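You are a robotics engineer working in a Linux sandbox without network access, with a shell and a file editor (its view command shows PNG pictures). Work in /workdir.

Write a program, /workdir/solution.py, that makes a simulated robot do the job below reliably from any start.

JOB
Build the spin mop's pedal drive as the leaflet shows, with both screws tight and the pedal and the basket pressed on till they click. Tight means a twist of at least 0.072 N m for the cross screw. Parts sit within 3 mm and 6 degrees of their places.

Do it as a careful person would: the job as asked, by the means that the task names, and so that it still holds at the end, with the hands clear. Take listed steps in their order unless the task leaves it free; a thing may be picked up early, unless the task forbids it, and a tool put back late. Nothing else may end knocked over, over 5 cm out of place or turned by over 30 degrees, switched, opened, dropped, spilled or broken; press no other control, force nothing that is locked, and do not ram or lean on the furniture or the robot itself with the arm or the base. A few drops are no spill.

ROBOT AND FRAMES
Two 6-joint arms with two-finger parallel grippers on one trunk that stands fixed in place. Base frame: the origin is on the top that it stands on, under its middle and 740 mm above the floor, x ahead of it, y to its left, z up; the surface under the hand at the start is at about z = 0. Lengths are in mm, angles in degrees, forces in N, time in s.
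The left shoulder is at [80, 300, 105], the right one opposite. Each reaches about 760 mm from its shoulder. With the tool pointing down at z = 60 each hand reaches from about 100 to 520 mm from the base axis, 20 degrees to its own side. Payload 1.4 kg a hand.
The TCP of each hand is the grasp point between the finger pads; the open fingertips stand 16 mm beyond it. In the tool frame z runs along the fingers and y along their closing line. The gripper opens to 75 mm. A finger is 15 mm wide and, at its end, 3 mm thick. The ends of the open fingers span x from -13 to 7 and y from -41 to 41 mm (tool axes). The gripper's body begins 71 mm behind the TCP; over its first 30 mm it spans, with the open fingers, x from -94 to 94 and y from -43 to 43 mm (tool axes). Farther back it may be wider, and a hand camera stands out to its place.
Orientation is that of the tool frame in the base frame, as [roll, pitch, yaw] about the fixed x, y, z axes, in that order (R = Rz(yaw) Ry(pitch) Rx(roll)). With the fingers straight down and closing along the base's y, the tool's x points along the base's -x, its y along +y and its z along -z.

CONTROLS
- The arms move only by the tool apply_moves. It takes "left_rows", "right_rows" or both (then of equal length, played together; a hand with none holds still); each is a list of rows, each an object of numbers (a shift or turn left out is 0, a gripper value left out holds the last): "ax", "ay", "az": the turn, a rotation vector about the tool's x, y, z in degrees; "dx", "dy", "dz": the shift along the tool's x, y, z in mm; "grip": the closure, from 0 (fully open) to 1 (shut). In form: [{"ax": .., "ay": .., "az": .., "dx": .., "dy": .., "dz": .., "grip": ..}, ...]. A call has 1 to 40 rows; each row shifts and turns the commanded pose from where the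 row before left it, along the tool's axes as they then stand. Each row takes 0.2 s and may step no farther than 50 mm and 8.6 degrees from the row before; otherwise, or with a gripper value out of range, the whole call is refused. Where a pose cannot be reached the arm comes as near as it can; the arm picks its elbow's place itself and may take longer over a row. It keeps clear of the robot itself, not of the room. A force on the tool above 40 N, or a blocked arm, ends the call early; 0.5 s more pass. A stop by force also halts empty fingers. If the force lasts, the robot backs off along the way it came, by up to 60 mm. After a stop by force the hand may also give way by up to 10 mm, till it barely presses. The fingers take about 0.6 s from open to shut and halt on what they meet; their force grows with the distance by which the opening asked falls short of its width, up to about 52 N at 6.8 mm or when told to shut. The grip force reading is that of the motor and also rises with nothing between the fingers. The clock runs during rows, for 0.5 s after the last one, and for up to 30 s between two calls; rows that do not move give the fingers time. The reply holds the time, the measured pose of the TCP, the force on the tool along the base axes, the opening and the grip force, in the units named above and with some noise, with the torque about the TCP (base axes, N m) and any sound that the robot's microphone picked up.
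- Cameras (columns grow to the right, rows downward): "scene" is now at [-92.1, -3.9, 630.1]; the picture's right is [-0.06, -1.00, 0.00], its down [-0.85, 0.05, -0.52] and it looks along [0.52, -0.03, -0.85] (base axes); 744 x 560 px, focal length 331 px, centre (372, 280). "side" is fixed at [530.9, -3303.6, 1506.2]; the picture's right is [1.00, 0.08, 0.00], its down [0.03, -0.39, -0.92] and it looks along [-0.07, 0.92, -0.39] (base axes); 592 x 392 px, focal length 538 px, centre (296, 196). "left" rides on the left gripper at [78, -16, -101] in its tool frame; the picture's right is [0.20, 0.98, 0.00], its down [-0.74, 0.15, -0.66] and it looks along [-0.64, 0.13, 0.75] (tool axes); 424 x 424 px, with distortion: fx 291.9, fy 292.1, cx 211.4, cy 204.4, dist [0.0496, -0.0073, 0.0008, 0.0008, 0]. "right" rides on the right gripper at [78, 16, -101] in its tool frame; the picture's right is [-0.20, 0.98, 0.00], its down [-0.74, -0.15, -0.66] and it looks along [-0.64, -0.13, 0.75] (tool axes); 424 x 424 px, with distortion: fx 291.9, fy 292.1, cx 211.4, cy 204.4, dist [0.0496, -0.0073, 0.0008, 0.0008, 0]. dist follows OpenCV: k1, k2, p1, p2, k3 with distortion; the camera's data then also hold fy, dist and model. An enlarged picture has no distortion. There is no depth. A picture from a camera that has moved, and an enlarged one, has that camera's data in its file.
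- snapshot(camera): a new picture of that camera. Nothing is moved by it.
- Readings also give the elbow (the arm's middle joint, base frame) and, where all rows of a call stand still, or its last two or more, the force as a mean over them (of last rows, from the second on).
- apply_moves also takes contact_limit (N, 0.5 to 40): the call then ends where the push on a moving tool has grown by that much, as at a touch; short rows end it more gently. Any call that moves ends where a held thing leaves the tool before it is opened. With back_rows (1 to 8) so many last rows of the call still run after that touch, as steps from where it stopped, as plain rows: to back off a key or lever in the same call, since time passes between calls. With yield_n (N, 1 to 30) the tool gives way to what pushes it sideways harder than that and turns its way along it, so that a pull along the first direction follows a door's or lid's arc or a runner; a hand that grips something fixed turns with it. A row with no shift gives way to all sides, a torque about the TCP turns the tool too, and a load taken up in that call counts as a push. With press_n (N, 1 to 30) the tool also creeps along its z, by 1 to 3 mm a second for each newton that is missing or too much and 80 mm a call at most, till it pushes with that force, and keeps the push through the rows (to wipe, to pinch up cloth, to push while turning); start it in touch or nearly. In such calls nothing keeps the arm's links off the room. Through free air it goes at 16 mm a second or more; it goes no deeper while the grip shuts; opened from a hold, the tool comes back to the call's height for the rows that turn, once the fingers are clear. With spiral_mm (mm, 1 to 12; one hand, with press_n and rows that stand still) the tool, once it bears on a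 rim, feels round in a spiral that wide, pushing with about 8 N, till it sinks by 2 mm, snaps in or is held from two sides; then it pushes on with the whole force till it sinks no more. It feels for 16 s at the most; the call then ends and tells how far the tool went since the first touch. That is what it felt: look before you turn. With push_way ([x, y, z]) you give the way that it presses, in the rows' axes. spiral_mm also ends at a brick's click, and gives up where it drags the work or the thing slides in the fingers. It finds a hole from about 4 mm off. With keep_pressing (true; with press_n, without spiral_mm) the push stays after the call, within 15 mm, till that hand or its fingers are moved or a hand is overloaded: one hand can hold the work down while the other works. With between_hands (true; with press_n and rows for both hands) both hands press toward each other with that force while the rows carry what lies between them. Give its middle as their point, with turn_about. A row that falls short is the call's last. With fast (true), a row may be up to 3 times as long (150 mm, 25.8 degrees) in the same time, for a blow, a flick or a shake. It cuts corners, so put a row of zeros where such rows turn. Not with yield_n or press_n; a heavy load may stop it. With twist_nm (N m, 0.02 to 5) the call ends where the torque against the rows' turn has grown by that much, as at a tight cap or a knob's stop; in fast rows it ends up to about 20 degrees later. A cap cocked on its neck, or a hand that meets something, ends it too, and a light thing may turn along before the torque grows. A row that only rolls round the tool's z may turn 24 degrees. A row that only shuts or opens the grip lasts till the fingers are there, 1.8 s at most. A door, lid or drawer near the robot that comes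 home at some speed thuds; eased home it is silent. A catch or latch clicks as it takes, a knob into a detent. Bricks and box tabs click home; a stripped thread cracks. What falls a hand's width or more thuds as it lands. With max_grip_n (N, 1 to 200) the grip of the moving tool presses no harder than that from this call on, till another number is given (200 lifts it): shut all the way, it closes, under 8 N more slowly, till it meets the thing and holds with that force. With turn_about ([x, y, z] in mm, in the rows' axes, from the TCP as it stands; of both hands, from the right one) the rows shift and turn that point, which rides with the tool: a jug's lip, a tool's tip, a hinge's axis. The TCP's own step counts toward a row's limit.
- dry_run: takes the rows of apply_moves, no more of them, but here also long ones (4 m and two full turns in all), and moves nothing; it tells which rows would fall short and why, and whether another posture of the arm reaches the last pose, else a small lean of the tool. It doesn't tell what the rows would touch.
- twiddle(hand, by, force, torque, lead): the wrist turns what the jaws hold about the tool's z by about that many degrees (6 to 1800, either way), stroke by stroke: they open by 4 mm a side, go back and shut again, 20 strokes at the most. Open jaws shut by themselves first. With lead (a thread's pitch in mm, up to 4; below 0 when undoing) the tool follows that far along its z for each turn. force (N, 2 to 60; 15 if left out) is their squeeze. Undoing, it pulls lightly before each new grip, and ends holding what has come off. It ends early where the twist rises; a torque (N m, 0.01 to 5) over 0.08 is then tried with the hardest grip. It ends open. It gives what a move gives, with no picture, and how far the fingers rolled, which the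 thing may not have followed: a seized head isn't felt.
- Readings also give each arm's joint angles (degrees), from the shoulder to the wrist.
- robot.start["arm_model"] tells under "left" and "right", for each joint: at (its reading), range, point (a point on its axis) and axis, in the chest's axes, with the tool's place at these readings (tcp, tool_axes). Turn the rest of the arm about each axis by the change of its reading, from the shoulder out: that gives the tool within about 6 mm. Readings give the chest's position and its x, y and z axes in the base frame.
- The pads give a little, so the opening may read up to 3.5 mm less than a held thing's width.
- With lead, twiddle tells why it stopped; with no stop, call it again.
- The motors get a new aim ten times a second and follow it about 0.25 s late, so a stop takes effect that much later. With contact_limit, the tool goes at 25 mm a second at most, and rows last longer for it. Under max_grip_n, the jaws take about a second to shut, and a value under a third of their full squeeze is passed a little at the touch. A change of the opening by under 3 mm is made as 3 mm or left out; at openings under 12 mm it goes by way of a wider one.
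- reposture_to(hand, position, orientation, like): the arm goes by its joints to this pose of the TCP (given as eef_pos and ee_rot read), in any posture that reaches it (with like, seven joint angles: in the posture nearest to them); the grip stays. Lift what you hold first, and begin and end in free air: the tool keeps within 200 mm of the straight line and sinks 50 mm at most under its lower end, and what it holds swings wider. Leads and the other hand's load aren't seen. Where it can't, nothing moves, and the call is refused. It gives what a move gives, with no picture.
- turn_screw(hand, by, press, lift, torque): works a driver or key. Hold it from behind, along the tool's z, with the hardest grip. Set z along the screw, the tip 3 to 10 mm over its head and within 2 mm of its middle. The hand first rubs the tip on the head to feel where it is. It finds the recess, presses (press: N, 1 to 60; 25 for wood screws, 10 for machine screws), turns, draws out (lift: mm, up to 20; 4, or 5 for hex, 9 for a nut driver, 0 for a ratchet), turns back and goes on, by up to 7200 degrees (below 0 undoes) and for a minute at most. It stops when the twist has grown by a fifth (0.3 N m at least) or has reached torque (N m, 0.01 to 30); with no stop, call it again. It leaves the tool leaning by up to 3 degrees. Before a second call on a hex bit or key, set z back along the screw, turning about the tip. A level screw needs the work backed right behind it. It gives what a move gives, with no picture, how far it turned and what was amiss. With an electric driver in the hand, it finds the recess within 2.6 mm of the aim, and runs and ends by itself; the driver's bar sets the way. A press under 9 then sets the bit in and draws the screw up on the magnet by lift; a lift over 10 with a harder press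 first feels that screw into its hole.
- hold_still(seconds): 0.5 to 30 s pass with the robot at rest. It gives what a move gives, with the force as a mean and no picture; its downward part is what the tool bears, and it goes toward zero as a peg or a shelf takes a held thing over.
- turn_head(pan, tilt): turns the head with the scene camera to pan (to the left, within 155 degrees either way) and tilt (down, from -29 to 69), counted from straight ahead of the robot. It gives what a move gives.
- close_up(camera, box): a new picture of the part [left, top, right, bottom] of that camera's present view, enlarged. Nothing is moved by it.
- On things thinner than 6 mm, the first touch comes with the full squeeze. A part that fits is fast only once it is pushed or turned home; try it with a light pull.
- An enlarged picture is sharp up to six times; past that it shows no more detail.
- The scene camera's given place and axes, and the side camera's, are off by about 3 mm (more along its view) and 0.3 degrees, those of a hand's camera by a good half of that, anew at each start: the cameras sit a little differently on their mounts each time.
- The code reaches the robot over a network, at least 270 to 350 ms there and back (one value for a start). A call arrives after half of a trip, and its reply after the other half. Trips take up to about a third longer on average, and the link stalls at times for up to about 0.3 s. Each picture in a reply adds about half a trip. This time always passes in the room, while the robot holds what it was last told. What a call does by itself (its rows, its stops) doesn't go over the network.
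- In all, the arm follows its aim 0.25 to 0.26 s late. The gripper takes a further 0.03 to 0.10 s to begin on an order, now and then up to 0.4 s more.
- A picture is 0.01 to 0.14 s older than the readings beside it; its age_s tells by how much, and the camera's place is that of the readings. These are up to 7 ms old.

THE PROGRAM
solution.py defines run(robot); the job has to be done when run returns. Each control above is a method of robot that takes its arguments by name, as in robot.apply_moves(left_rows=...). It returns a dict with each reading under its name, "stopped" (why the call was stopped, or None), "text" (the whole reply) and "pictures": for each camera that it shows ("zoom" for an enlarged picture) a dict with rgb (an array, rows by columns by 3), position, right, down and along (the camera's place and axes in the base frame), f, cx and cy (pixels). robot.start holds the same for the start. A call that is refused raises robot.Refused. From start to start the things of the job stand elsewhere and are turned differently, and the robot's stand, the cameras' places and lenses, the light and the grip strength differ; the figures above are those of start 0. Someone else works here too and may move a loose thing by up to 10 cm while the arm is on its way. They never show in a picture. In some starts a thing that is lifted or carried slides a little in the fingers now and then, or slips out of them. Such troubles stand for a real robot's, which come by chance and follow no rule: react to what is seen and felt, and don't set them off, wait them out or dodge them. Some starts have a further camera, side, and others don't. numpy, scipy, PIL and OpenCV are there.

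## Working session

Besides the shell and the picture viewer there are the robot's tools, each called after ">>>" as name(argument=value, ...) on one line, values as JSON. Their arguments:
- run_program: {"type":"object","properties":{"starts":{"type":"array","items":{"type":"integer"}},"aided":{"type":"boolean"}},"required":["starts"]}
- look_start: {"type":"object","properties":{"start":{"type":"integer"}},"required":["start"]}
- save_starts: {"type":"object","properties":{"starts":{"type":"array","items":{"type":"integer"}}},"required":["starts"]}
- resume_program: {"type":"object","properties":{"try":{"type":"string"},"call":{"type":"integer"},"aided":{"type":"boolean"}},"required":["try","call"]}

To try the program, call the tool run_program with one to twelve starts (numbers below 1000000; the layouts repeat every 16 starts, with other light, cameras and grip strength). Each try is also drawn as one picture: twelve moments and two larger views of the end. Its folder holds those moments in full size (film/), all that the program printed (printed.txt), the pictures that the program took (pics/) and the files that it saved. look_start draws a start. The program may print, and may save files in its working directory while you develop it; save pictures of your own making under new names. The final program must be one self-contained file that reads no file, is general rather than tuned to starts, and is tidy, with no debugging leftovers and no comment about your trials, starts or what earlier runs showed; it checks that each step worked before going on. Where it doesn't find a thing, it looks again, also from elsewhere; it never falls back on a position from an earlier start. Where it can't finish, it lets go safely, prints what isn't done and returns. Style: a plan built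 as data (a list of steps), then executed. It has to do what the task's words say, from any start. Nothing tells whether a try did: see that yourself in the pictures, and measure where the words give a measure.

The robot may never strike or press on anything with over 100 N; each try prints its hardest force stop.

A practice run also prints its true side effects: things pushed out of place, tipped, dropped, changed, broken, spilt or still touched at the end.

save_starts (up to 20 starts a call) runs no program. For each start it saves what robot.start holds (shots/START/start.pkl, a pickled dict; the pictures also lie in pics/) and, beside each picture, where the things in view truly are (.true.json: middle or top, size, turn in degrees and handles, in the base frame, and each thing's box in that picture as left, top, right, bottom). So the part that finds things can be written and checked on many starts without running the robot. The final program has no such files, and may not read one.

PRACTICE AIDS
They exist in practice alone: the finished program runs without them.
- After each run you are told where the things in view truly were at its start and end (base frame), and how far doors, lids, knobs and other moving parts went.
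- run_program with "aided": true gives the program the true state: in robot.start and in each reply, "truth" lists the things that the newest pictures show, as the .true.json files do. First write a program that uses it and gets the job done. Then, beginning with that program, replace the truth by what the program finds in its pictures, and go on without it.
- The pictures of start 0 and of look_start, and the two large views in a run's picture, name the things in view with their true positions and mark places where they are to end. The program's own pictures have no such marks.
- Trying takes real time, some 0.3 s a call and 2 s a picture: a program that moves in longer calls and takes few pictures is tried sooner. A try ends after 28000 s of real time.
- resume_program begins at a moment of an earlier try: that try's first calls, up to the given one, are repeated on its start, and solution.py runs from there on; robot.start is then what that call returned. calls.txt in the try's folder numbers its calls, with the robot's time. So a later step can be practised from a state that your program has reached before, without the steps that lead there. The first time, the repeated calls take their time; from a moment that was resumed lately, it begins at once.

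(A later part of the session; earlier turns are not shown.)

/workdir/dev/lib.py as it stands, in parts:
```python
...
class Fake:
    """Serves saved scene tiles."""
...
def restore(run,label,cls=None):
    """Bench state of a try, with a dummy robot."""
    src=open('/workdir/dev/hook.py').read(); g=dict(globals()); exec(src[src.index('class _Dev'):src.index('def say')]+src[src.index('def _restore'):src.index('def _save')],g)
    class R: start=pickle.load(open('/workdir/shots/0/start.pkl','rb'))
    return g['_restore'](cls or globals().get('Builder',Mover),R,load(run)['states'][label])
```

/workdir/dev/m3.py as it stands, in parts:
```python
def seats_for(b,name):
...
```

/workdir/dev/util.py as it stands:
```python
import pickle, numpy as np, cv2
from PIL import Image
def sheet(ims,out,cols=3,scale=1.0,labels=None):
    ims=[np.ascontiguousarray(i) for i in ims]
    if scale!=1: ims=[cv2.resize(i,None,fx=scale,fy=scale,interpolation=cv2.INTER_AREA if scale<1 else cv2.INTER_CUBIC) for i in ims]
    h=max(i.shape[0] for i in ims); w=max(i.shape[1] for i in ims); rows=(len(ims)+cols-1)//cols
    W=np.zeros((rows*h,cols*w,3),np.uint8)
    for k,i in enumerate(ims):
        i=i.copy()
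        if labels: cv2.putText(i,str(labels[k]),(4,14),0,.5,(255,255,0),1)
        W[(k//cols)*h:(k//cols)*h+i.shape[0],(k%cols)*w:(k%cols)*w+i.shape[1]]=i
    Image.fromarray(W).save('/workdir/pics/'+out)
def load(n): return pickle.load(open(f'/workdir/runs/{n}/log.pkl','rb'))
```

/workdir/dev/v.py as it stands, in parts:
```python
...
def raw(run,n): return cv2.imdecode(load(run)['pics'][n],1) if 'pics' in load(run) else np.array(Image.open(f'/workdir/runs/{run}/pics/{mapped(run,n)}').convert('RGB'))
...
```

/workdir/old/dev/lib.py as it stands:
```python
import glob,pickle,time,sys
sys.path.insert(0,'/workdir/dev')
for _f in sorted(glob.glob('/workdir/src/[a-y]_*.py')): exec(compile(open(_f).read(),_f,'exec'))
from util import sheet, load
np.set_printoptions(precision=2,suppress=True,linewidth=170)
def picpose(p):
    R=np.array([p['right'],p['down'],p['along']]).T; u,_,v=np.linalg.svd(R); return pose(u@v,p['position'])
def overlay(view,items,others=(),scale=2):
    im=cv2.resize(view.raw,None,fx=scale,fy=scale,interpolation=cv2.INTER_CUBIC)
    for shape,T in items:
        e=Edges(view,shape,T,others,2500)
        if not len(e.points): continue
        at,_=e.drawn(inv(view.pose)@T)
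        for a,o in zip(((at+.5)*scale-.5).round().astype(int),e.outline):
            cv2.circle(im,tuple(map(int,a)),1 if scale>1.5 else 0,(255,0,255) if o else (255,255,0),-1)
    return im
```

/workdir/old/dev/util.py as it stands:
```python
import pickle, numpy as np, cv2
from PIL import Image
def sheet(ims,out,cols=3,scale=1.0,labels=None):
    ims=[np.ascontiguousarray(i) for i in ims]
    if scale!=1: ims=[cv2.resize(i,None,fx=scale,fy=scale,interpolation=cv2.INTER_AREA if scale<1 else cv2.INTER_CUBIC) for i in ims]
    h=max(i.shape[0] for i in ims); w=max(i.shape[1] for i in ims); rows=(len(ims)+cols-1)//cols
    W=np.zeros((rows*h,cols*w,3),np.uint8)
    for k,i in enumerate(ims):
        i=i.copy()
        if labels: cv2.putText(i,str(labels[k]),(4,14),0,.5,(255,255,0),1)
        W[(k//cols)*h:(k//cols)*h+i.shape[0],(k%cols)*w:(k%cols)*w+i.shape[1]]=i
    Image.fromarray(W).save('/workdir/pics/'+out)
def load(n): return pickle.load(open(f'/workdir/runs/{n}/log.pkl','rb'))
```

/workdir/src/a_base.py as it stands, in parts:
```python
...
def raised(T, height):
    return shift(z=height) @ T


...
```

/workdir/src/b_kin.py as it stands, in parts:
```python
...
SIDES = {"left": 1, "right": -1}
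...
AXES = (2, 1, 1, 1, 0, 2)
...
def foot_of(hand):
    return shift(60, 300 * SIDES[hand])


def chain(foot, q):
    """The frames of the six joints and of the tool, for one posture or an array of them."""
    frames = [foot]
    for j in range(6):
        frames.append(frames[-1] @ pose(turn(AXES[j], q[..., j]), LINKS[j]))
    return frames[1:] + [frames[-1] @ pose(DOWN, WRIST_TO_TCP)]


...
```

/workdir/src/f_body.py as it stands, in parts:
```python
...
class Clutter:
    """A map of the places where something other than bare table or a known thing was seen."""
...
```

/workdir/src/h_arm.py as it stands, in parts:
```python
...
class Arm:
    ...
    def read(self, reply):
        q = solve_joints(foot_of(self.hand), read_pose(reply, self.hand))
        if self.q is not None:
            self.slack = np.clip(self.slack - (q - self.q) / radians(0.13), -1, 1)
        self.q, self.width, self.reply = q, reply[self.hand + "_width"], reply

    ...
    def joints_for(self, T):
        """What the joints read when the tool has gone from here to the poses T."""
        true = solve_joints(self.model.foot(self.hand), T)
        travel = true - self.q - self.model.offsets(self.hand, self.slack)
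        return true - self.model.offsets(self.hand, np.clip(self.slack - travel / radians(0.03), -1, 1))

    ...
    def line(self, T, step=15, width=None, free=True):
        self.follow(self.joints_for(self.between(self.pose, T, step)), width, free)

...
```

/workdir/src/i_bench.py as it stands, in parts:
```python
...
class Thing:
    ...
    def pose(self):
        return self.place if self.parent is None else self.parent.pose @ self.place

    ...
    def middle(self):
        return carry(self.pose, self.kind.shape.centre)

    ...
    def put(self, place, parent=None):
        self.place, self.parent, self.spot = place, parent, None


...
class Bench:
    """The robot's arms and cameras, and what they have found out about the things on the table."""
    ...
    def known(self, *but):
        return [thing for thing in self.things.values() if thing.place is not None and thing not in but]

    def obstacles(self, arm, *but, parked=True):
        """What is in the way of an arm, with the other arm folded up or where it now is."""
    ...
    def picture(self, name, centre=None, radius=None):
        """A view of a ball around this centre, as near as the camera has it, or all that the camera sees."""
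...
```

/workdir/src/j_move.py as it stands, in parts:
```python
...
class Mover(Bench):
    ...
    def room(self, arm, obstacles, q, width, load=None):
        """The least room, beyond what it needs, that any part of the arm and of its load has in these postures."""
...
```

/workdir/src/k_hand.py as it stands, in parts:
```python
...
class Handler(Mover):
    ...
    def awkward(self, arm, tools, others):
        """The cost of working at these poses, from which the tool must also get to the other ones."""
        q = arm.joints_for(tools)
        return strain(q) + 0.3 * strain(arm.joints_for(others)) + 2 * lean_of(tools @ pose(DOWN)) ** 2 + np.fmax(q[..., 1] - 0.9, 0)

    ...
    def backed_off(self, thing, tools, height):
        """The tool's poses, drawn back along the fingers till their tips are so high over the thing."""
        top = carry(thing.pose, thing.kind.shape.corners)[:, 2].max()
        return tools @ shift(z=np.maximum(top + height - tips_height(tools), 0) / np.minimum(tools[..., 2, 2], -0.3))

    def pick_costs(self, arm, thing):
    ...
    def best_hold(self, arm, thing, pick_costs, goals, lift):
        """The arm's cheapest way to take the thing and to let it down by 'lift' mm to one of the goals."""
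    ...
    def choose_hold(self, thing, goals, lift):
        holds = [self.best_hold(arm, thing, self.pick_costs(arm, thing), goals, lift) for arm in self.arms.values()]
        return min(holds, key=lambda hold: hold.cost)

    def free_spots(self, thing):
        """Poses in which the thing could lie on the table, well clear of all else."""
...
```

View /workdir/pics/a.png

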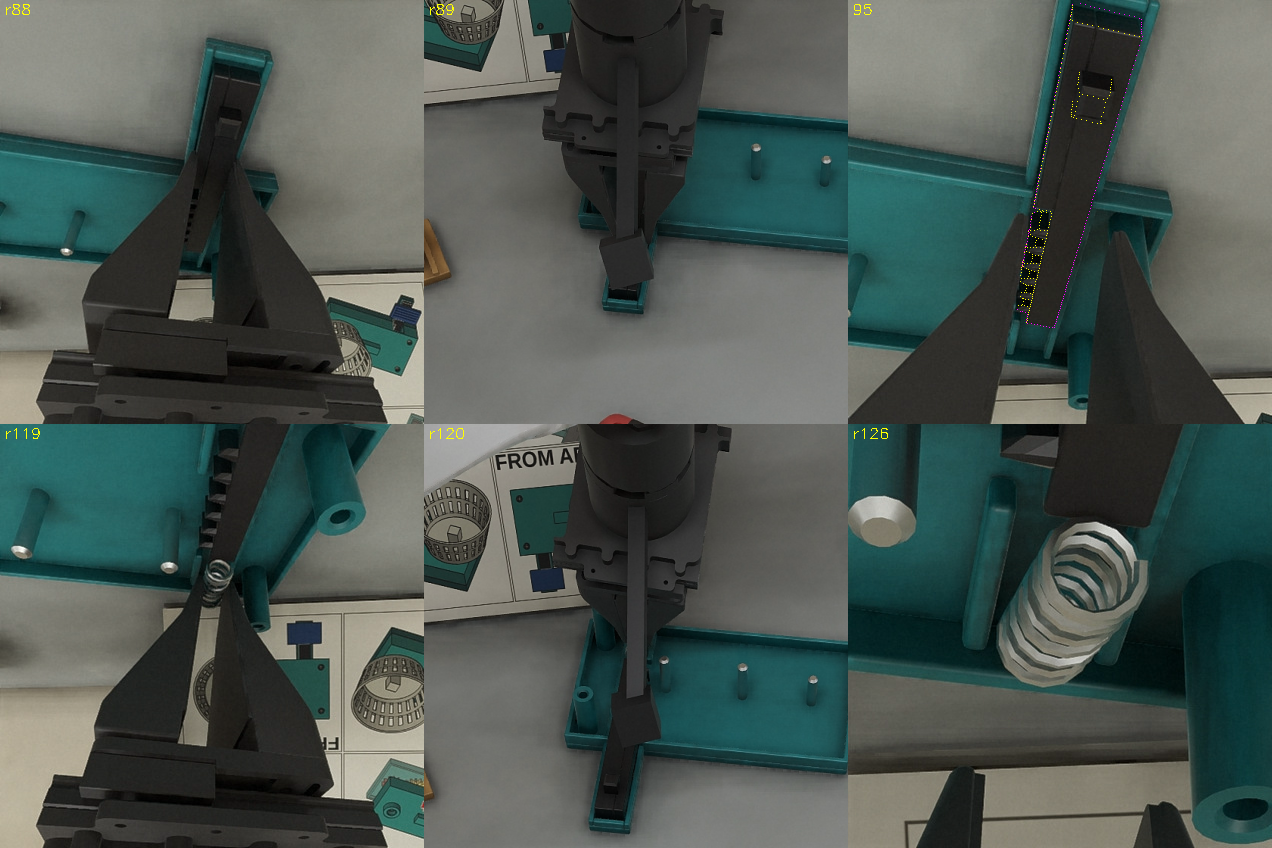

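```bash
cd /workdir/dev; cat > tr.py <<'EOF'
"""tr.py run n1 n2.. : truth relative to the housing"""
from lib import *
L=load(sys.argv[1])
for a in sys.argv[2:]:
    T=[t for n,t in L['truth'] if n==int(a)]
    if not T: print(a,'none'); continue
    for t in T[0]: print(a,{k:v for k,v in t.items() if k not in('box',)})
EOF
python tr.py 014_start16 126 | cut -c1-300; python tr.py 014_start16 260 | cut -c1-300
```

```text
126 {'name': 'gear housing', 'centre': [406.0, -62.0, 18.0], 'size': [172.0, 152.0, 36.0], 'yaw': -104.0, 'tilt': 0, 'foot_top_z': [0.0, 36.0]}
126 {'name': 'toothed bar', 'centre': [406.0, -10.0, 15.0], 'size': [17.0, 114.0, 19.0], 'yaw': -104.0, 'tilt': 0, 'foot_top_z': [5.0, 24.0]}
126 {'name': 'return spring', 'centre': [473.0, -25.0, 16.0], 'size': [12.0, 12.0, 29.0], 'yaw': 80.0, 'tilt': 114, 'foot_top_z': [4.0, 28.0]}
126 {'name': 'yellow gear', 'centre': [336.0, -227.0, 15.0], 'size': [60.0, 59.0, 29.0], 'yaw': -73.0, 'tilt': 0, 'foot_top_z': [0.0, 29.0]}
126 {'name': 'red spindle', 'centre': [394.0, -335.0, 32.0], 'size': [34.0, 34.0, 64.0], 'yaw': -108.0, 'tilt': 0, 'foot_top_z': [0.0, 64.0]}
126 {'name': 'white gear', 'centre': [275.0, 192.0, 15.0], 'size': [74.0, 74.0, 29.0], 'yaw': 54.0, 'tilt': 0, 'foot_top_z': [0.0, 29.0]}
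126 {'name': 'gear cover', 'centre': [410.0, 322.0, 19.0], 'size': [172.0, 94.0, 38.0], 'yaw': 103.0, 'tilt': 0, 'foot_top_z': [0.0, 38.0]}
126 {'name': 'spin basket', 'centre': [543.0, -256.0, 31.0], 'size': [124.0, 124.0, 62.0], 'yaw': 88.0, 'tilt': 0, 'foot_top_z': [0.0, 62.0]}
126 {'name': 'pedal', 'centre': [361.0, -454.0, 8.0], 'size': [50.0, 32.0, 16.0], 'yaw': -17.0, 'tilt': 0, 'foot_top_z': [0.0, 16.0]}
126 {'name': 'spring rest', 'centre': [401.0, 128.0, 5.0], 'size': [32.0, 44.0, 9.0], 'yaw': -74.0, 'tilt': 0, 'foot_top_z': [0.0, 9.0]}
126 {'name': 'screw block', 'centre': [249.0, -336.0, 6.0], 'size': [72.0, 40.0, 11.0], 'yaw': -90.0, 'tilt': 0, 'foot_top_z': [0.0, 11.0]}
126 {'name': 'leaflet', 'centre': [615.0, 150.0, 133.0], 'size': [420.0, 193.0, 265.0], 'yaw': -90.0, 'tilt': 0, 'foot_top_z': [0.0, 265.0]}
126 {'name': 'cross screwdriver', 'centre': [200.0, -60.0, 15.0], 'size': [204.0, 34.0, 31.0], 'yaw': -121.0, 'tilt': 0, 'foot_top_z': [0.0, 31.0], 'handles': [[229.0, -12.0, 15.0]]}
260 {'name': 'gear housing', 'centre': [406.0, -62.0, 18.0], 'size': [172.0, 152.0, 36.0], 'yaw': -104.0, 'tilt': 0, 'foot_top_z': [0.0, 36.0]}
260 {'name': 'toothed bar', 'centre': [406.0, -10.0, 15.0], 'size': [17.0, 114.0, 19.0], 'yaw': -104.0, 'tilt': 0, 'foot_top_z': [5.0, 24.0]}
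260 {'name': 'return spring', 'centre': [475.0, -26.0, 15.0], 'size': [12.0, 12.0, 29.0], 'yaw': 81.0, 'tilt': 111, 'foot_top_z': [4.0, 27.0]}
260 {'name': 'yellow gear', 'centre': [432.0, -86.0, 20.0], 'size': [60.0, 59.0, 29.0], 'yaw': -74.0, 'tilt': 0, 'foot_top_z': [5.0, 34.0]}
260 {'name': 'red spindle', 'centre': [421.0, -127.0, 37.0], 'size': [34.0, 34.0, 64.0], 'yaw': -129.0, 'tilt': 0, 'foot_top_z': [5.0, 69.0]}
260 {'name': 'white gear', 'centre': [443.0, -40.0, 27.0], 'size': [74.0, 74.0, 29.0], 'yaw': 28.0, 'tilt': 3, 'foot_top_z': [10.0, 44.0]}
260 {'name': 'gear cover', 'centre': [410.0, 322.0, 19.0], 'size': [172.0, 94.0, 38.0], 'yaw': 103.0, 'tilt': 0, 'foot_top_z': [0.0, 38.0]}
260 {'name': 'spin basket', 'centre': [543.0, -256.0, 31.0], 'size': [124.0, 124.0, 62.0], 'yaw': 88.0, 'tilt': 0, 'foot_top_z': [0.0, 62.0]}
260 {'name': 'pedal', 'centre': [361.0, -454.0, 8.0], 'size': [50.0, 32.0, 16.0], 'yaw': -17.0, 'tilt': 0, 'foot_top_z': [0.0, 16.0]}
260 {'name': 'spring rest', 'centre': [401.0, 128.0, 5.0], 'size': [32.0, 44.0, 9.0], 'yaw': -74.0, 'tilt': 0, 'foot_top_z': [0.0, 9.0]}
260 {'name': 'screw block', 'centre': [249.0, -336.0, 6.0], 'size': [72.0, 40.0, 11.0], 'yaw': -90.0, 'tilt': 0, 'foot_top_z': [0.0, 11.0]}
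260 {'name': 'cross screwdriver', 'centre': [200.0, -60.0, 15.0], 'size': [204.0, 34.0, 31.0], 'yaw': -121.0, 'tilt': 0, 'foot_top_z': [0.0, 31.0], 'handles': [[229.0, -12.0, 15.0]]}
260 {'name': 'leaflet', 'centre': [615.0, 150.0, 133.0], 'size': [420.0, 193.0, 265.0], 'yaw': -90.0, 'tilt': 0, 'foot_top_z': [0.0, 265.0]}
```

```bash
cd /workdir/dev; python - <<'EOF'
from v import *
L=load('014_start16')
ns=sorted(L['pics']); print(ns[:12])
im=np.vstack([np.hstack([raw('014_start16',ns[2*j+i]) for i in (0,1)]) for j in (0,1)])
Image.fromarray(im[100:900,100:1400]).save('/workdir/pics/a.png')
for n,T in L['truth'][:4]:
    for t in T:
        if 'screw' in t['name']: print(n,t)
EOF
```

```text
[1, 2, 3, 4, 5, 6, 7, 8, 9, 10, 11, 12]
1 {'name': 'screw block', 'centre': [249.0, -336.0, 6.0], 'size': [72.0, 40.0, 11.0], 'yaw': -90.0, 'tilt': 0, 'foot_top_z': [0.0, 11.0]}
1 {'name': 'cross screwdriver', 'centre': [200.0, -60.0, 15.0], 'size': [204.0, 34.0, 31.0], 'yaw': -121.0, 'tilt': 0, 'foot_top_z': [0.0, 31.0], 'handles': [[229.0, -12.0, 15.0]]}
2 {'name': 'cross screw', 'centre': [181.0, -196.0, 3.0], 'size': [9.0, 9.0, 18.0], 'yaw': -71.0, 'tilt': 80, 'foot_top_z': [-4.0, 11.0]}
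2 {'name': 'screw block', 'centre': [249.0, -336.0, 6.0], 'size': [72.0, 40.0, 11.0], 'yaw': -90.0, 'tilt': 0, 'foot_top_z': [0.0, 11.0]}
2 {'name': 'cross screwdriver', 'centre': [200.0, -60.0, 15.0], 'size': [204.0, 34.0, 31.0], 'yaw': -121.0, 'tilt': 0, 'foot_top_z': [0.0, 31.0], 'handles': [[229.0, -12.0, 15.0]]}
3 {'name': 'screw block', 'centre': [249.0, -336.0, 6.0], 'size': [72.0, 40.0, 11.0], 'yaw': -90.0, 'tilt': 0, 'foot_top_z': [0.0, 11.0]}
3 {'name': 'cross screwdriver', 'centre': [200.0, -60.0, 15.0], 'size': [204.0, 34.0, 31.0], 'yaw': -121.0, 'tilt': 0, 'foot_top_z': [0.0, 31.0], 'handles': [[229.0, -12.0, 15.0]]}
4 {'name': 'screw block', 'centre': [249.0, -336.0, 6.0], 'size': [72.0, 40.0, 11.0], 'yaw': -90.0, 'tilt': 0, 'foot_top_z': [0.0, 11.0]}
4 {'name': 'cross screwdriver', 'centre': [200.0, -60.0, 15.0], 'size': [204.0, 34.0, 31.0], 'yaw': -121.0, 'tilt': 0, 'foot_top_z': [0.0, 31.0], 'handles': [[229.0, -12.0, 15.0]]}
```

View /workdir/pics/a.png

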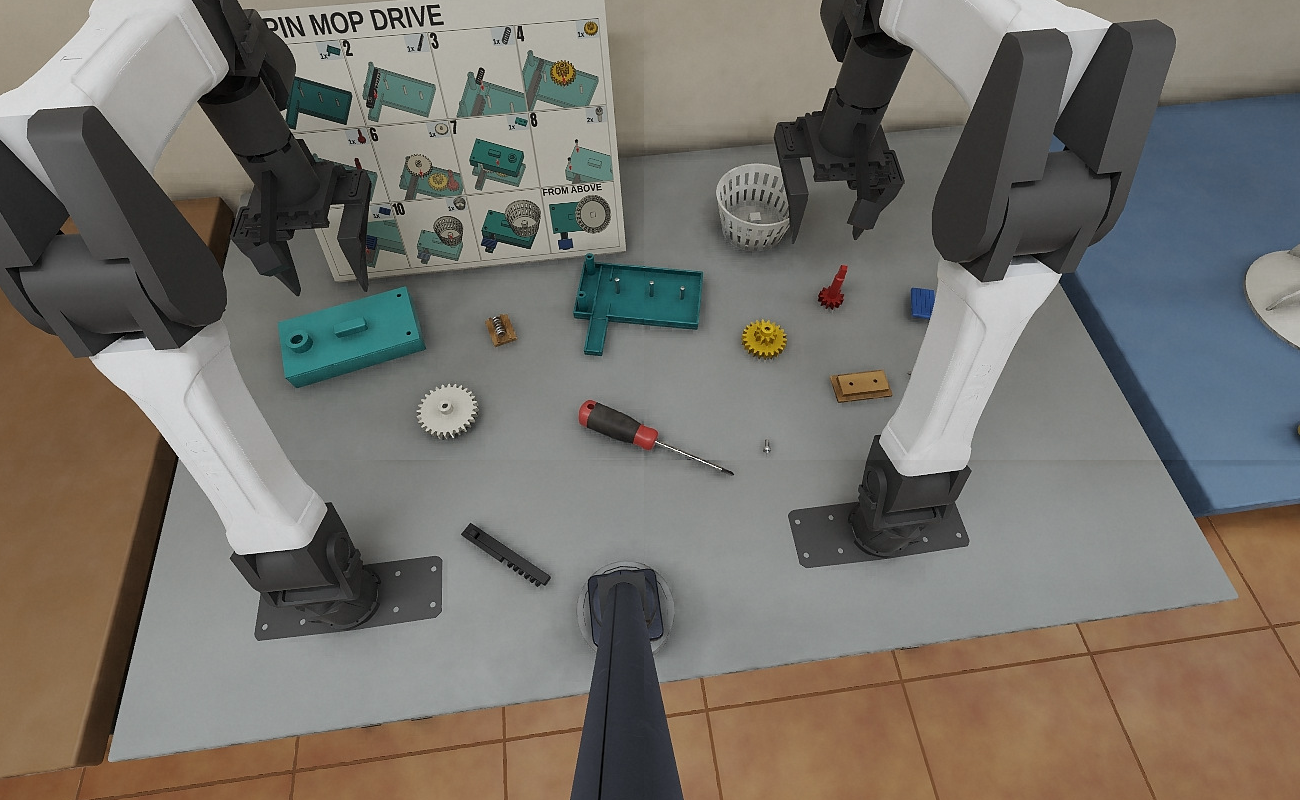

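```bash
cd /workdir; ls pics | head -80; ls runs/002_start3/pics | head -40; ls start0/pics; cat start0/pics/000_scene.json | head -30
```

```text
a.png
b.png
c.png
m0.png
m1.png
m2.png
m3.png
000_left.json
000_left.png
000_right.json
000_right.png
000_scene.json
000_scene.png
000_side.json
000_side.png
001_zoom.json
001_zoom.png
000_left.json
000_left.png
000_right.json
000_right.png
000_scene.json
000_scene.png
000_side.json
000_side.png
{"position": [-92.1, -3.9, 630.1], "right": [-0.0572, -0.9984, 0.0], "down": [-0.8533, 0.0489, -0.5191], "along": [0.5182, -0.0297, -0.8547], "f": 331.3, "cx": 372.0, "cy": 280.0, "age_s": 0.019}
```

```bash
cd /workdir; for r in runs/00[2-9]* runs/01[01]*; do echo $r $(ls $r/pics | wc -l); done | tr '\n' ';'; ls old; python - <<'EOF'
import json,glob
for r in ['003_start3','004_start0']:
    for f in sorted(glob.glob(f'/workdir/runs/{r}/pics/*zoom.json'))[:40]:
        d=json.load(open(f)); print(r,f.split('/')[-1][:3],round(d['f']),[round(x) for x in d['position']],round(d['cx']),round(d['cy']))
EOF
```

```text
runs/002_start3 10;runs/003_start3 40;runs/004_start0 12;runs/005_start0 8;runs/005_start10 8;runs/005_start2 6;runs/005_start7 8;runs/006_start0 122;runs/006_start3 122;runs/006_start7 120;runs/006_start9 122;runs/007_start0 234;runs/007_start3 234;runs/007_start9 210;runs/008_start3 14;runs/009_start16 48;runs/009_start17 48;runs/009_start18 48;runs/009_start19 48;runs/009_start20 48;runs/009_start21 48;runs/009_start22 48;runs/009_start23 48;runs/010_start3 16;runs/011_start2 6;dev
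src
003_start3 001 2216 [-98, -9, 625] 1469 1812
003_start3 002 2216 [-98, -9, 625] 725 1812
003_start3 003 2216 [-98, -9, 625] 1404 1296
003_start3 004 2216 [-98, -9, 625] 725 1296
003_start3 005 1040 [-98, -9, 625] 704 850
003_start3 006 2398 [-98, -9, 625] 330 805
003_start3 007 2398 [-98, -9, 625] 1380 735
003_start3 008 5481 [-98, -9, 625] 1444 1672
003_start3 010 3488 [-98, -9, 625] 952 814
003_start3 011 4170 [-98, -9, 625] 1736 97
003_start3 012 5048 [-98, -9, 625] -335 1990
003_start3 013 2404 [-98, -9, 625] -42 403
003_start3 014 5481 [-98, -9, 625] -916 96
003_start3 015 5481 [-98, -9, 625] -756 -600
003_start3 016 5481 [-98, -9, 625] -1796 816
003_start3 017 2740 [-98, -9, 625] -812 1240
004_start0 022 622 [321, -281, 230] 236 221
```

```bash
cd /workdir/dev; python - <<'EOF'
from v import *
ims=[np.array(Image.open(f'/workdir/runs/003_start3/pics/00{k}_zoom.png').convert('RGB')) for k in (1,2,3,4)]
sheet(ims,'a.png',2,1)
EOF
```

```text
(no output)
```

View /workdir/pics/a.png

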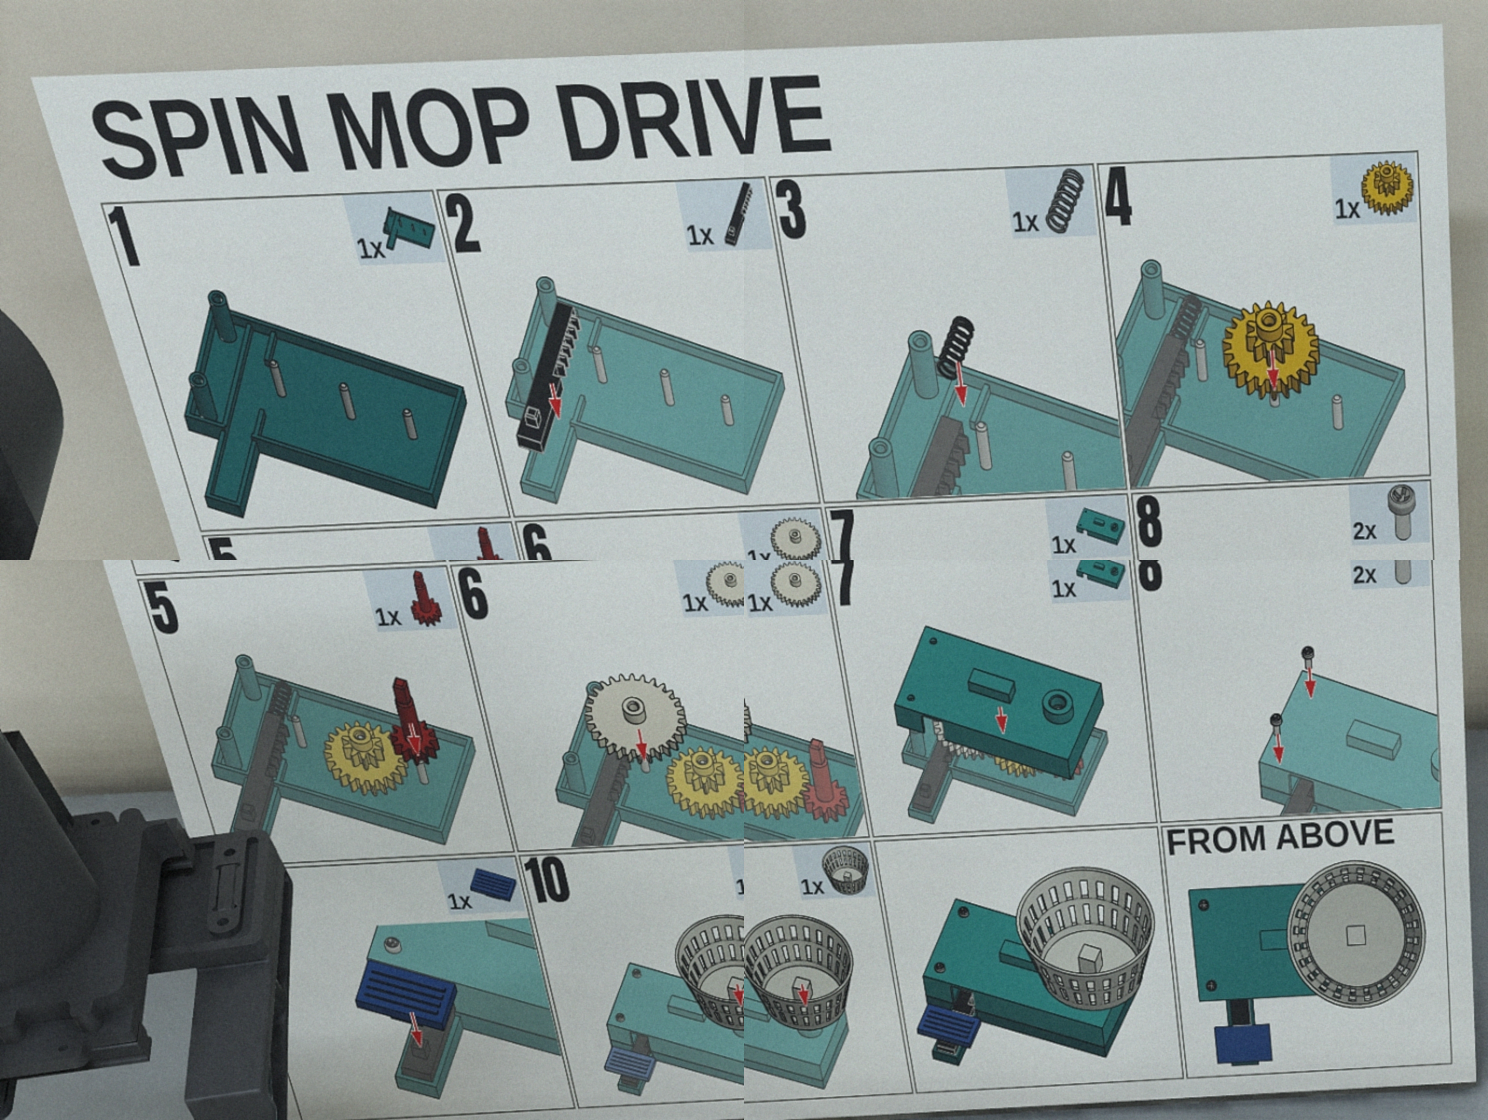

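```bash
cd /workdir/dev; python - <<'EOF'
from v import *
im=np.array(Image.open('/workdir/runs/003_start3/pics/004_zoom.png').convert('RGB'))
src=np.float32([[1160-744,827-560],[1442-744,813-560],[1451-744,1064-560],[1186-744,1078-560]])
dst=np.float32([[0,0],[1000,0],[1000,870],[0,870]])
w=cv2.warpPerspective(im,cv2.getPerspectiveTransform(src,dst),(1000,870),flags=cv2.INTER_CUBIC)
for y in range(0,870,50): cv2.line(w,(0,y),(20,y),(255,0,0)); cv2.putText(w,str(y),(22,y+4),0,.4,(255,0,0))
Image.fromarray(w[:, :600]).save('/workdir/pics/a.png')
f=w.astype(float)
for x0,x1 in ((80,95),(165,180),(235,265)):
    p=f[:,x0:x1].mean(1); g=norm(gaussian_filter1d(p,2,axis=0,order=1),axis=1)
    print(x0,[(i,round(g[i])) for i in range(150,860) if g[i]>g[i-1] and g[i]>=g[i+1] and g[i]>3])
EOF
```

```text
80 [(202, 4), (208, 40), (216, 5), (590, 10), (597, 35)]
165 [(208, 35), (215, 5), (590, 9), (597, 21), (687, 22), (695, 4), (815, 4), (823, 18), (834, 13)]
235 [(208, 33), (215, 5), (592, 12), (685, 12), (693, 9), (817, 5), (834, 31)]
```

View /workdir/pics/a.png

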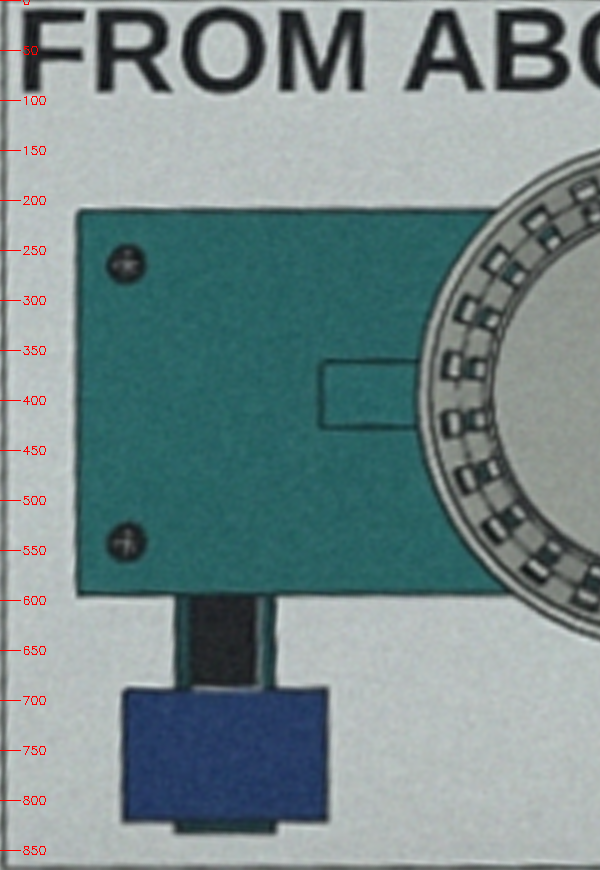

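```bash
cd /workdir/dev; cat > t13.py <<'EOF'
from lib import *
for run in ['014_start16','014_start18','013_start16']:
  L=load(run)
  for hand in SIDES:
    A=[];B=[]
    for n,name,k,r in L['calls']:
        if k.get('hand')!=hand or 'aim' not in k or r['stopped']: continue
        F=chain(foot_of(hand),k['q']); p=F[-1][:3,3]
        f=np.array(r[hand+'_contact_force']); t=np.array(r[hand+'_wrist_torque'])
        tau=[np.cross(G[:3,a],p-G[:3,3])@f/1000+G[:3,a]@t for G,a in zip(F,AXES)]
        A.append(k['q']-k['aim']); B.append(tau)
    A=np.array(A);B=np.array(B)
    out=[]
    for j in range(6):
        M=np.c_[A[:,j],np.ones(len(A))]; c=np.linalg.lstsq(M,B[:,j],rcond=None)[0]; out.append(f'{c[0]:.0f}/{c[1]:.2f}({np.std(B[:,j]-M@c):.2f})')
    print(run,hand,len(A),out)
b=restore('014_start16','screw 1',Handler)
L=load('014_start16'); n,name,k,r=L['calls'][-1]; print(degrees(k['aim']),degrees(k['q']),k['tool'][:3,3],k['tool'][:3,:3],[ (t.name,t.middle) for t in b.known() if 'screw' in t.name])
print([F[:3,3] for F in chain(foot_of('left'),k['aim'])], degrees(b.arms['right'].q))
EOF
python t13.py
```

```text
014_start16 left 108 ['-5/0.01(0.37)', '21/0.02(0.72)', '48/0.26(1.02)', '1/0.28(0.86)', '3/0.00(0.14)', '9/-0.03(0.11)']
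014_start16 right 69 ['17/0.01(0.23)', '36/0.00(0.55)', '57/0.12(0.90)', '18/0.20(0.64)', '-5/0.00(0.11)', '4/-0.00(0.07)']
014_start18 left 77 ['11/0.04(0.25)', '36/0.14(0.74)', '53/0.28(1.08)', '-3/0.28(0.88)', '-6/0.01(0.09)', '11/-0.04(0.12)']
014_start18 right 111 ['10/-0.04(0.22)', '27/0.03(0.67)', '78/0.33(0.95)', '-18/0.29(0.80)', '9/-0.00(0.10)', '8/-0.00(0.07)']
013_start16 left 134 ['26/0.22(0.50)', '2/0.05(0.68)', '63/0.31(1.07)', '-36/0.12(0.93)', '4/0.03(0.15)', '9/0.00(0.16)']
013_start16 right 48 ['27/-0.05(0.30)', '25/0.01(0.50)', '66/0.38(0.92)', '8/0.03(0.68)', '-1/-0.01(0.12)', '1/0.01(0.08)']
[ -91.84   39.49   -4.94  -51.17   28.88 -110.39] [ -95.47   35.57   -4.15  -44.7    30.36 -107.89] [ 140.79 -178.29   47.98] [[ 0.76 -0.39  0.52]
 [-0.32 -0.92 -0.21]
 [ 0.56 -0.   -0.83]] [('screw 1', array([ 179.93, -195.68,    3.3 ])), ('screw 2', array([ 252.09, -408.79,    3.3 ]))]
[array([ 60., 300., 105.]), array([ 59.36, 280.01, 105.  ]), array([ 53.96, 112.22, 308.75]), array([  46.38, -123.48,  219.23]), array([  45.7 , -144.64,  148.33]), array([  45.7 , -144.64,  148.33]), array([ 160.45, -199.01,   32.27])] [  0.54 -35.48  25.16 -26.88  -0.19  -0.51]
```

```bash
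cd /workdir/dev; cat > t14.py <<'EOF'
from v import *
exec(open('m3.py').read().split('def rel')[0])
b=restore('014_start19','bar',Handler); t=b.things['bar']; h=b.things['housing']
print({x.name:x.middle.round() for x in b.known()})
for arm in b.arms.values():
    tools=t.pose@t.kind.grasp.poses; looks=b.backed_off(t,tools,30)
    print(arm.hand,b.awkward(arm,tools,looks).round(1)); print(b.pick_costs(arm,t).round(1))
    seats,entry,lift=seats_for(b,'bar'); tools=h.pose@seats[0]@t.kind.grasp.poses
    print(b.awkward(arm,tools,raised(tools,lift)).round(1))
print(len(b.free_spots(t)))
im=np.dstack([b.clutter.taken*255]*3).astype(np.uint8)
for x in b.known(): cv2.circle(im,tuple(((x.middle[:2]-Clutter.CORNER)/4)[::-1].astype(int).tolist()),3,(255,0,0),-1)
Image.fromarray(cv2.resize(im[::-1,::-1],None,fx=1.5,fy=1.5)).save('/workdir/pics/a.png')
EOF
python t14.py
```

```text
{'leaflet': array([606.,  97., 132.]), 'housing': array([374., -98.,  18.]), 'cover': array([424., 235.,  18.]), 'basket': array([ 441., -439.,   31.]), 'white gear': array([199., 164.,  20.]), 'yellow gear': array([ 500., -220.,   14.]), 'spindle': array([ 507., -326.,   32.]), 'bar': array([349.,  47.,   9.]), 'pedal': array([ 157., -212.,   13.]), 'rest': array([454.,  68.,   4.]), 'screw 1': array([  72., -170.,    3.]), 'screw 2': array([ 439., -291.,    3.])}
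left [inf inf inf inf inf inf inf inf inf 0.8 1.9 0.7 inf 0.8 inf 1.1 inf 1.5]
[inf inf inf inf inf inf inf inf inf 1.3 2.3 1.1 inf 1.2 inf 1.5 inf 1.9]
[2.4 inf 1.  inf 0.9 inf 1.1 inf 1.6 inf inf inf inf inf inf inf inf inf]
right [inf inf inf inf inf inf inf inf inf inf inf 1.  inf 0.9 inf 1.1 inf 1.5]
[inf inf inf inf inf inf inf inf inf inf inf 1.5 inf 1.3 inf 1.5 inf 1.9]
[0.8 1.3 0.7 inf 0.8 inf 1.1 inf 1.6 inf inf inf inf inf inf inf inf inf]
540
```

```bash
cd /workdir/dev; cat >> t14.py <<'EOF'
goals=h.pose@seats; thing=t; self=b
grasps, spots = thing.kind.grasp.poses, self.free_spots(thing)
print(np.unique(spots[:,:2,3].round(-1),axis=0).T)
picks = {arm: self.pick_costs(arm, thing) for arm in self.arms.values()}
first, second = np.full((2, len(spots)), np.inf)
for arm in picks:
    there = self.awkward(arm, spots[:, None] @ grasps, raised(spots[:, None] @ grasps, 40))
    last = self.awkward(arm, goals[:, None] @ grasps, raised(goals[:, None] @ grasps, lift)).min(0)
    first, second = np.minimum(first, (there + picks[arm]).min(1)), np.minimum(second, (there + last).min(1))
print(np.isfinite(first).sum(),np.isfinite(second).sum(),np.isfinite(first+second).sum())
for spot in spots[np.argsort(first+second)[:6]]:
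    hold = min((self.best_hold(arm, thing, picks[arm], spot[None], 40) for arm in picks), key=lambda hold: hold.cost)
    old=thing.place; thing.put(spot); print(spot[:2,3],hold.cost,[self.pick_costs(a,thing).min() for a in picks],self.choose_hold(thing, goals, lift).cost); thing.put(old)
for arm in picks:
    tools=goals[0]@grasps; ok=np.isfinite(self.awkward(arm,tools,raised(tools,lift))); tools=tools[ok]
    print(self.room(arm,self.obstacles(arm,thing),arm.joints_for(tools),20.7))
EOF
python t14.py | tail -22
```

```text
{'leaflet': array([606.,  97., 132.]), 'housing': array([374., -98.,  18.]), 'cover': array([424., 235.,  18.]), 'basket': array([ 441., -439.,   31.]), 'white gear': array([199., 164.,  20.]), 'yellow gear': array([ 500., -220.,   14.]), 'spindle': array([ 507., -326.,   32.]), 'bar': array([349.,  47.,   9.]), 'pedal': array([ 157., -212.,   13.]), 'rest': array([454.,  68.,   4.]), 'screw 1': array([  72., -170.,    3.]), 'screw 2': array([ 439., -291.,    3.])}
left [inf inf inf inf inf inf inf inf inf 0.8 1.9 0.7 inf 0.8 inf 1.1 inf 1.5]
[inf inf inf inf inf inf inf inf inf 1.3 2.3 1.1 inf 1.2 inf 1.5 inf 1.9]
[2.4 inf 1.  inf 0.9 inf 1.1 inf 1.6 inf inf inf inf inf inf inf inf inf]
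right [inf inf inf inf inf inf inf inf inf inf inf 1.  inf 0.9 inf 1.1 inf 1.5]
[inf inf inf inf inf inf inf inf inf inf inf 1.5 inf 1.3 inf 1.5 inf 1.9]
[0.8 1.3 0.7 inf 0.8 inf 1.1 inf 1.6 inf inf inf inf inf inf inf inf inf]
540
[[ 140.  140.  140.  170.  170.  200.  200.  200.  200.  200.  230.  230.  230.  230.  230.  260.  260.  260.  260.  290.  290.  290.  290.  290.  320.  320.  320.  320.  350.  410.]
 [ -30.   -0.   30.   -0.   30.   -0.   30.  330.  360.  390.   30.  300.  330.  360.  390.  300.  330.  360.  390.   60.  300.  330.  360.  390. -270.   90.  360.  390.  390. -300.]]
452 424 336
[140.13  30.  ] 2.0016456295661262 [np.float64(0.8907343475805862), np.float64(0.8777513820040569)] inf
[140.13   0.  ] 1.9892222572519365 [np.float64(0.8777513820040569), np.float64(0.890734347580586)] inf
[140.13 -30.  ] 2.0133685573041458 [np.float64(0.9014117328130795), np.float64(0.8850656727096775)] inf
[170.13  30.  ] 1.9956199777879364 [np.float64(0.8846422453931029), np.float64(0.8981172174343344)] inf
[170.13   0.  ] 2.0095662459774295 [np.float64(0.8981172174343344), np.float64(0.8846422453931028)] inf
[140.13  -0.05] 2.060002003738356 [np.float64(0.9493682174126048), np.float64(0.8727955036142248)] inf
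[-10.05  -9.32 -10.05  -9.32 -10.05]
[-10.05  -9.63  -8.22 -10.05  -9.32 -10.05]
```

View /workdir/pics/a.png

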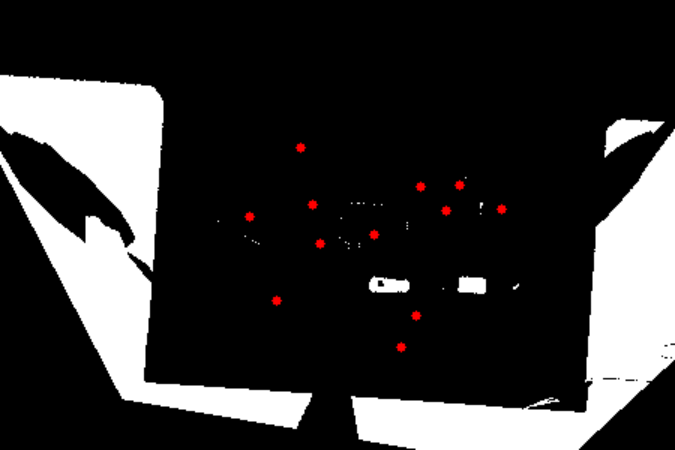

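```bash
cd /workdir/dev; cat > t15.py <<'EOF'
from v import *
ims=[]
for n in (16,18,21):
    R=Fake(n); b=Bench(R)
    for t in R.truth:
        if t['name'] in('screw block','cross screwdriver'):
            v=b.picture('scene',np.array(t['centre']),max(t['size'])/2+5); ims.append(cv2.resize(v.raw,None,fx=.6,fy=.6,interpolation=cv2.INTER_AREA)); print(n,t['name'],t['centre'],t['yaw'],t.get('handles'))
sheet(ims,'a.png',2,1)
EOF
python t15.py; cat parts3.py | head -48
```

```text
16 screw block [249.0, -336.0, 6.0] -90.0 None
16 cross screwdriver [200.0, -60.0, 15.0] -121.0 [[229.0, -12.0, 15.0]]
18 screw block [253.0, -353.0, 6.0] -91.0 None
18 cross screwdriver [226.0, -82.0, 15.0] -97.0 [[232.0, -26.0, 15.0]]
21 screw block [273.0, -338.0, 6.0] -89.0 None
21 cross screwdriver [227.0, -86.0, 15.0] -92.0 [[229.0, -29.0, 15.0]]
from parts import *
from parts import Sh
def pedal(P):
    L,W,c,e=P['L'],P['W'],P['c'],P['e']
    def o(L,W,c): return np.array([[L-c,-W],[L,-W+c],[L,W-c],[L-c,W],[-L+c,W],[-L,W-c],[-L,-W+c],[-L+c,-W]])
    s=[Solid(o(L-e,W-e,c*.6),o(L,W,c),P['z0'],P['z0']+e),Solid(o(L,W,c),o(L,W,c),P['z0']+e,P['z2']-e),Solid(o(L,W,c),o(L-e,W-e,c*.6),P['z2']-e,P['z2'])]
    s+=[box(-P['rl'],P['rl'],k*P['dy']-P['rw'],k*P['dy']+P['rw'],P['z2'],P['z3']) for k in (-1.5,-.5,.5,1.5)]
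    return Sh(s,'blue',1.0)
pedal.P=dict(L=25,W=16,c=1.5,z0=9,z2=15,e=1.4,rl=20.3,dy=6,rw=1.25,z3=16)
def basket(P):
    n=40; a=np.tan(pi/n)
    seg=lambda r:np.array([[r-P['t'],-(r-P['t'])*a],[r,-r*a],[r,r*a],[r-P['t'],(r-P['t'])*a]])
    s=[Solid(seg(P['r0']),seg(P['r1']),0,P['h'],smooth=True,frame=flat(0,0,2*pi*k/n)) for k in range(n)]
    s+=[cone(0,0,P['r0'],P['r0'],0,P['fl'],n,edged=False),box(-P['a'],P['a'],-P['a'],P['a'],P['fl'],P['hz'])]
    return Sh(s,'white',2)
basket.P=dict(r0=48,r1=62,h=62,t=2.4,fl=3,a=7,hz=20)
def rest(P):
    s=[box(-P['W'],P['W'],-P['L'],P['L'],0,P['h'])]+[box(*sorted([k*P['a'],k*P['b']]),-P['l'],P['l'],P['h'],P['h2']) for k in(1,-1)]
    return Sh(s,'wood',1.0)
rest.P=dict(W=16,L=22,h=6,a=6.5,b=9.5,l=20,h2=9)
LIE=pose(ry(radians(80)),(0,0,0))
def screw(P):
    F=pose(ry(radians(80)),(0,0,3.3))@shift(z=-9)
    s=[cone(0,0,P['rt'],P['r'],P['z0'],P['z0']+P['c'],16,frame=F),cone(0,0,P['r'],P['r'],P['z0']+P['c'],P['z1'],16,frame=F),cone(0,0,P['R'],P['R'],P['z1'],P['z2'],20,frame=F),cone(0,0,P['R'],P['R2'],P['z2'],P['z3'],20,frame=F)]
    return Sh(s,None,.5)
screw.P=dict(rt=1.7,r=2.5,c=.8,z0=0,z1=14,R=4.3,z2=17,R2=3.3,z3=18)
def start2(v,S,T0,yaws,o,col=True):
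    c=[fit([v],S,T0@flat(0,0,radians(a)),[2,2,.7,.3,.3,4],3,o) for a in yaws]; f=max(c,key=lambda f:f.agreement)
    return fit([v],S,f.pose,[2,2,1,.3,.3,2],1.5,o)
if __name__=='__main__':
  ims=[];lab=[];res={}
  for tag,name,b,yaws,fix in [('pedal','pedal',pedal,[0],['z3','c','e','L']),('spin basket','spin basket',basket,[0,45],['h','fl']),('return spring','spring rest',rest,[0,90],['L']),('cross screw','cross screw',screw,[0,90,180,270],['z0','c'])]:
    P=b.P
    for rep in range(2):
        S=b(P); items=[]
        for run in RUNS:
            V,tr=cviews(run,tag)
            if name not in tr: continue
            T0=tpose(tr[name])
            for v in V[1::2]:
                o=fingers(v); f=start2(v,S,T0,yaws,o); items.append([v,f.pose,o]); v.T0=T0
        P=bundle(b,P,items,[k for k in P if k not in fix],4,reach=(7,5,4,3) if rep<1 else (3,3,2.5,2.5),spread=[2,2,.7,.2,.2,2],prior=1) 
    S=b(P); res[tag]=P
    for k,(v,T,o) in enumerate(items):
        f=fit([v],S,T,[3,3,1,.5,.5,2],1,o); x=to_twist(inv(v.T0)@f.pose)
        print('   ',v.run[4:],v.l['cam'],round(f.agreement,2),(f.pose-v.T0)[:3,3],degrees(x[3:]))
        if k in (0,1,3,4,len(items)-1): ims.append(overlay(v,[(S,f.pose)],[],1)); lab.append(v.run[4:])
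  sheet(ims,'a.png',5,.9,lab); pickle.dump(res,open('parts3.pkl','wb'))
```

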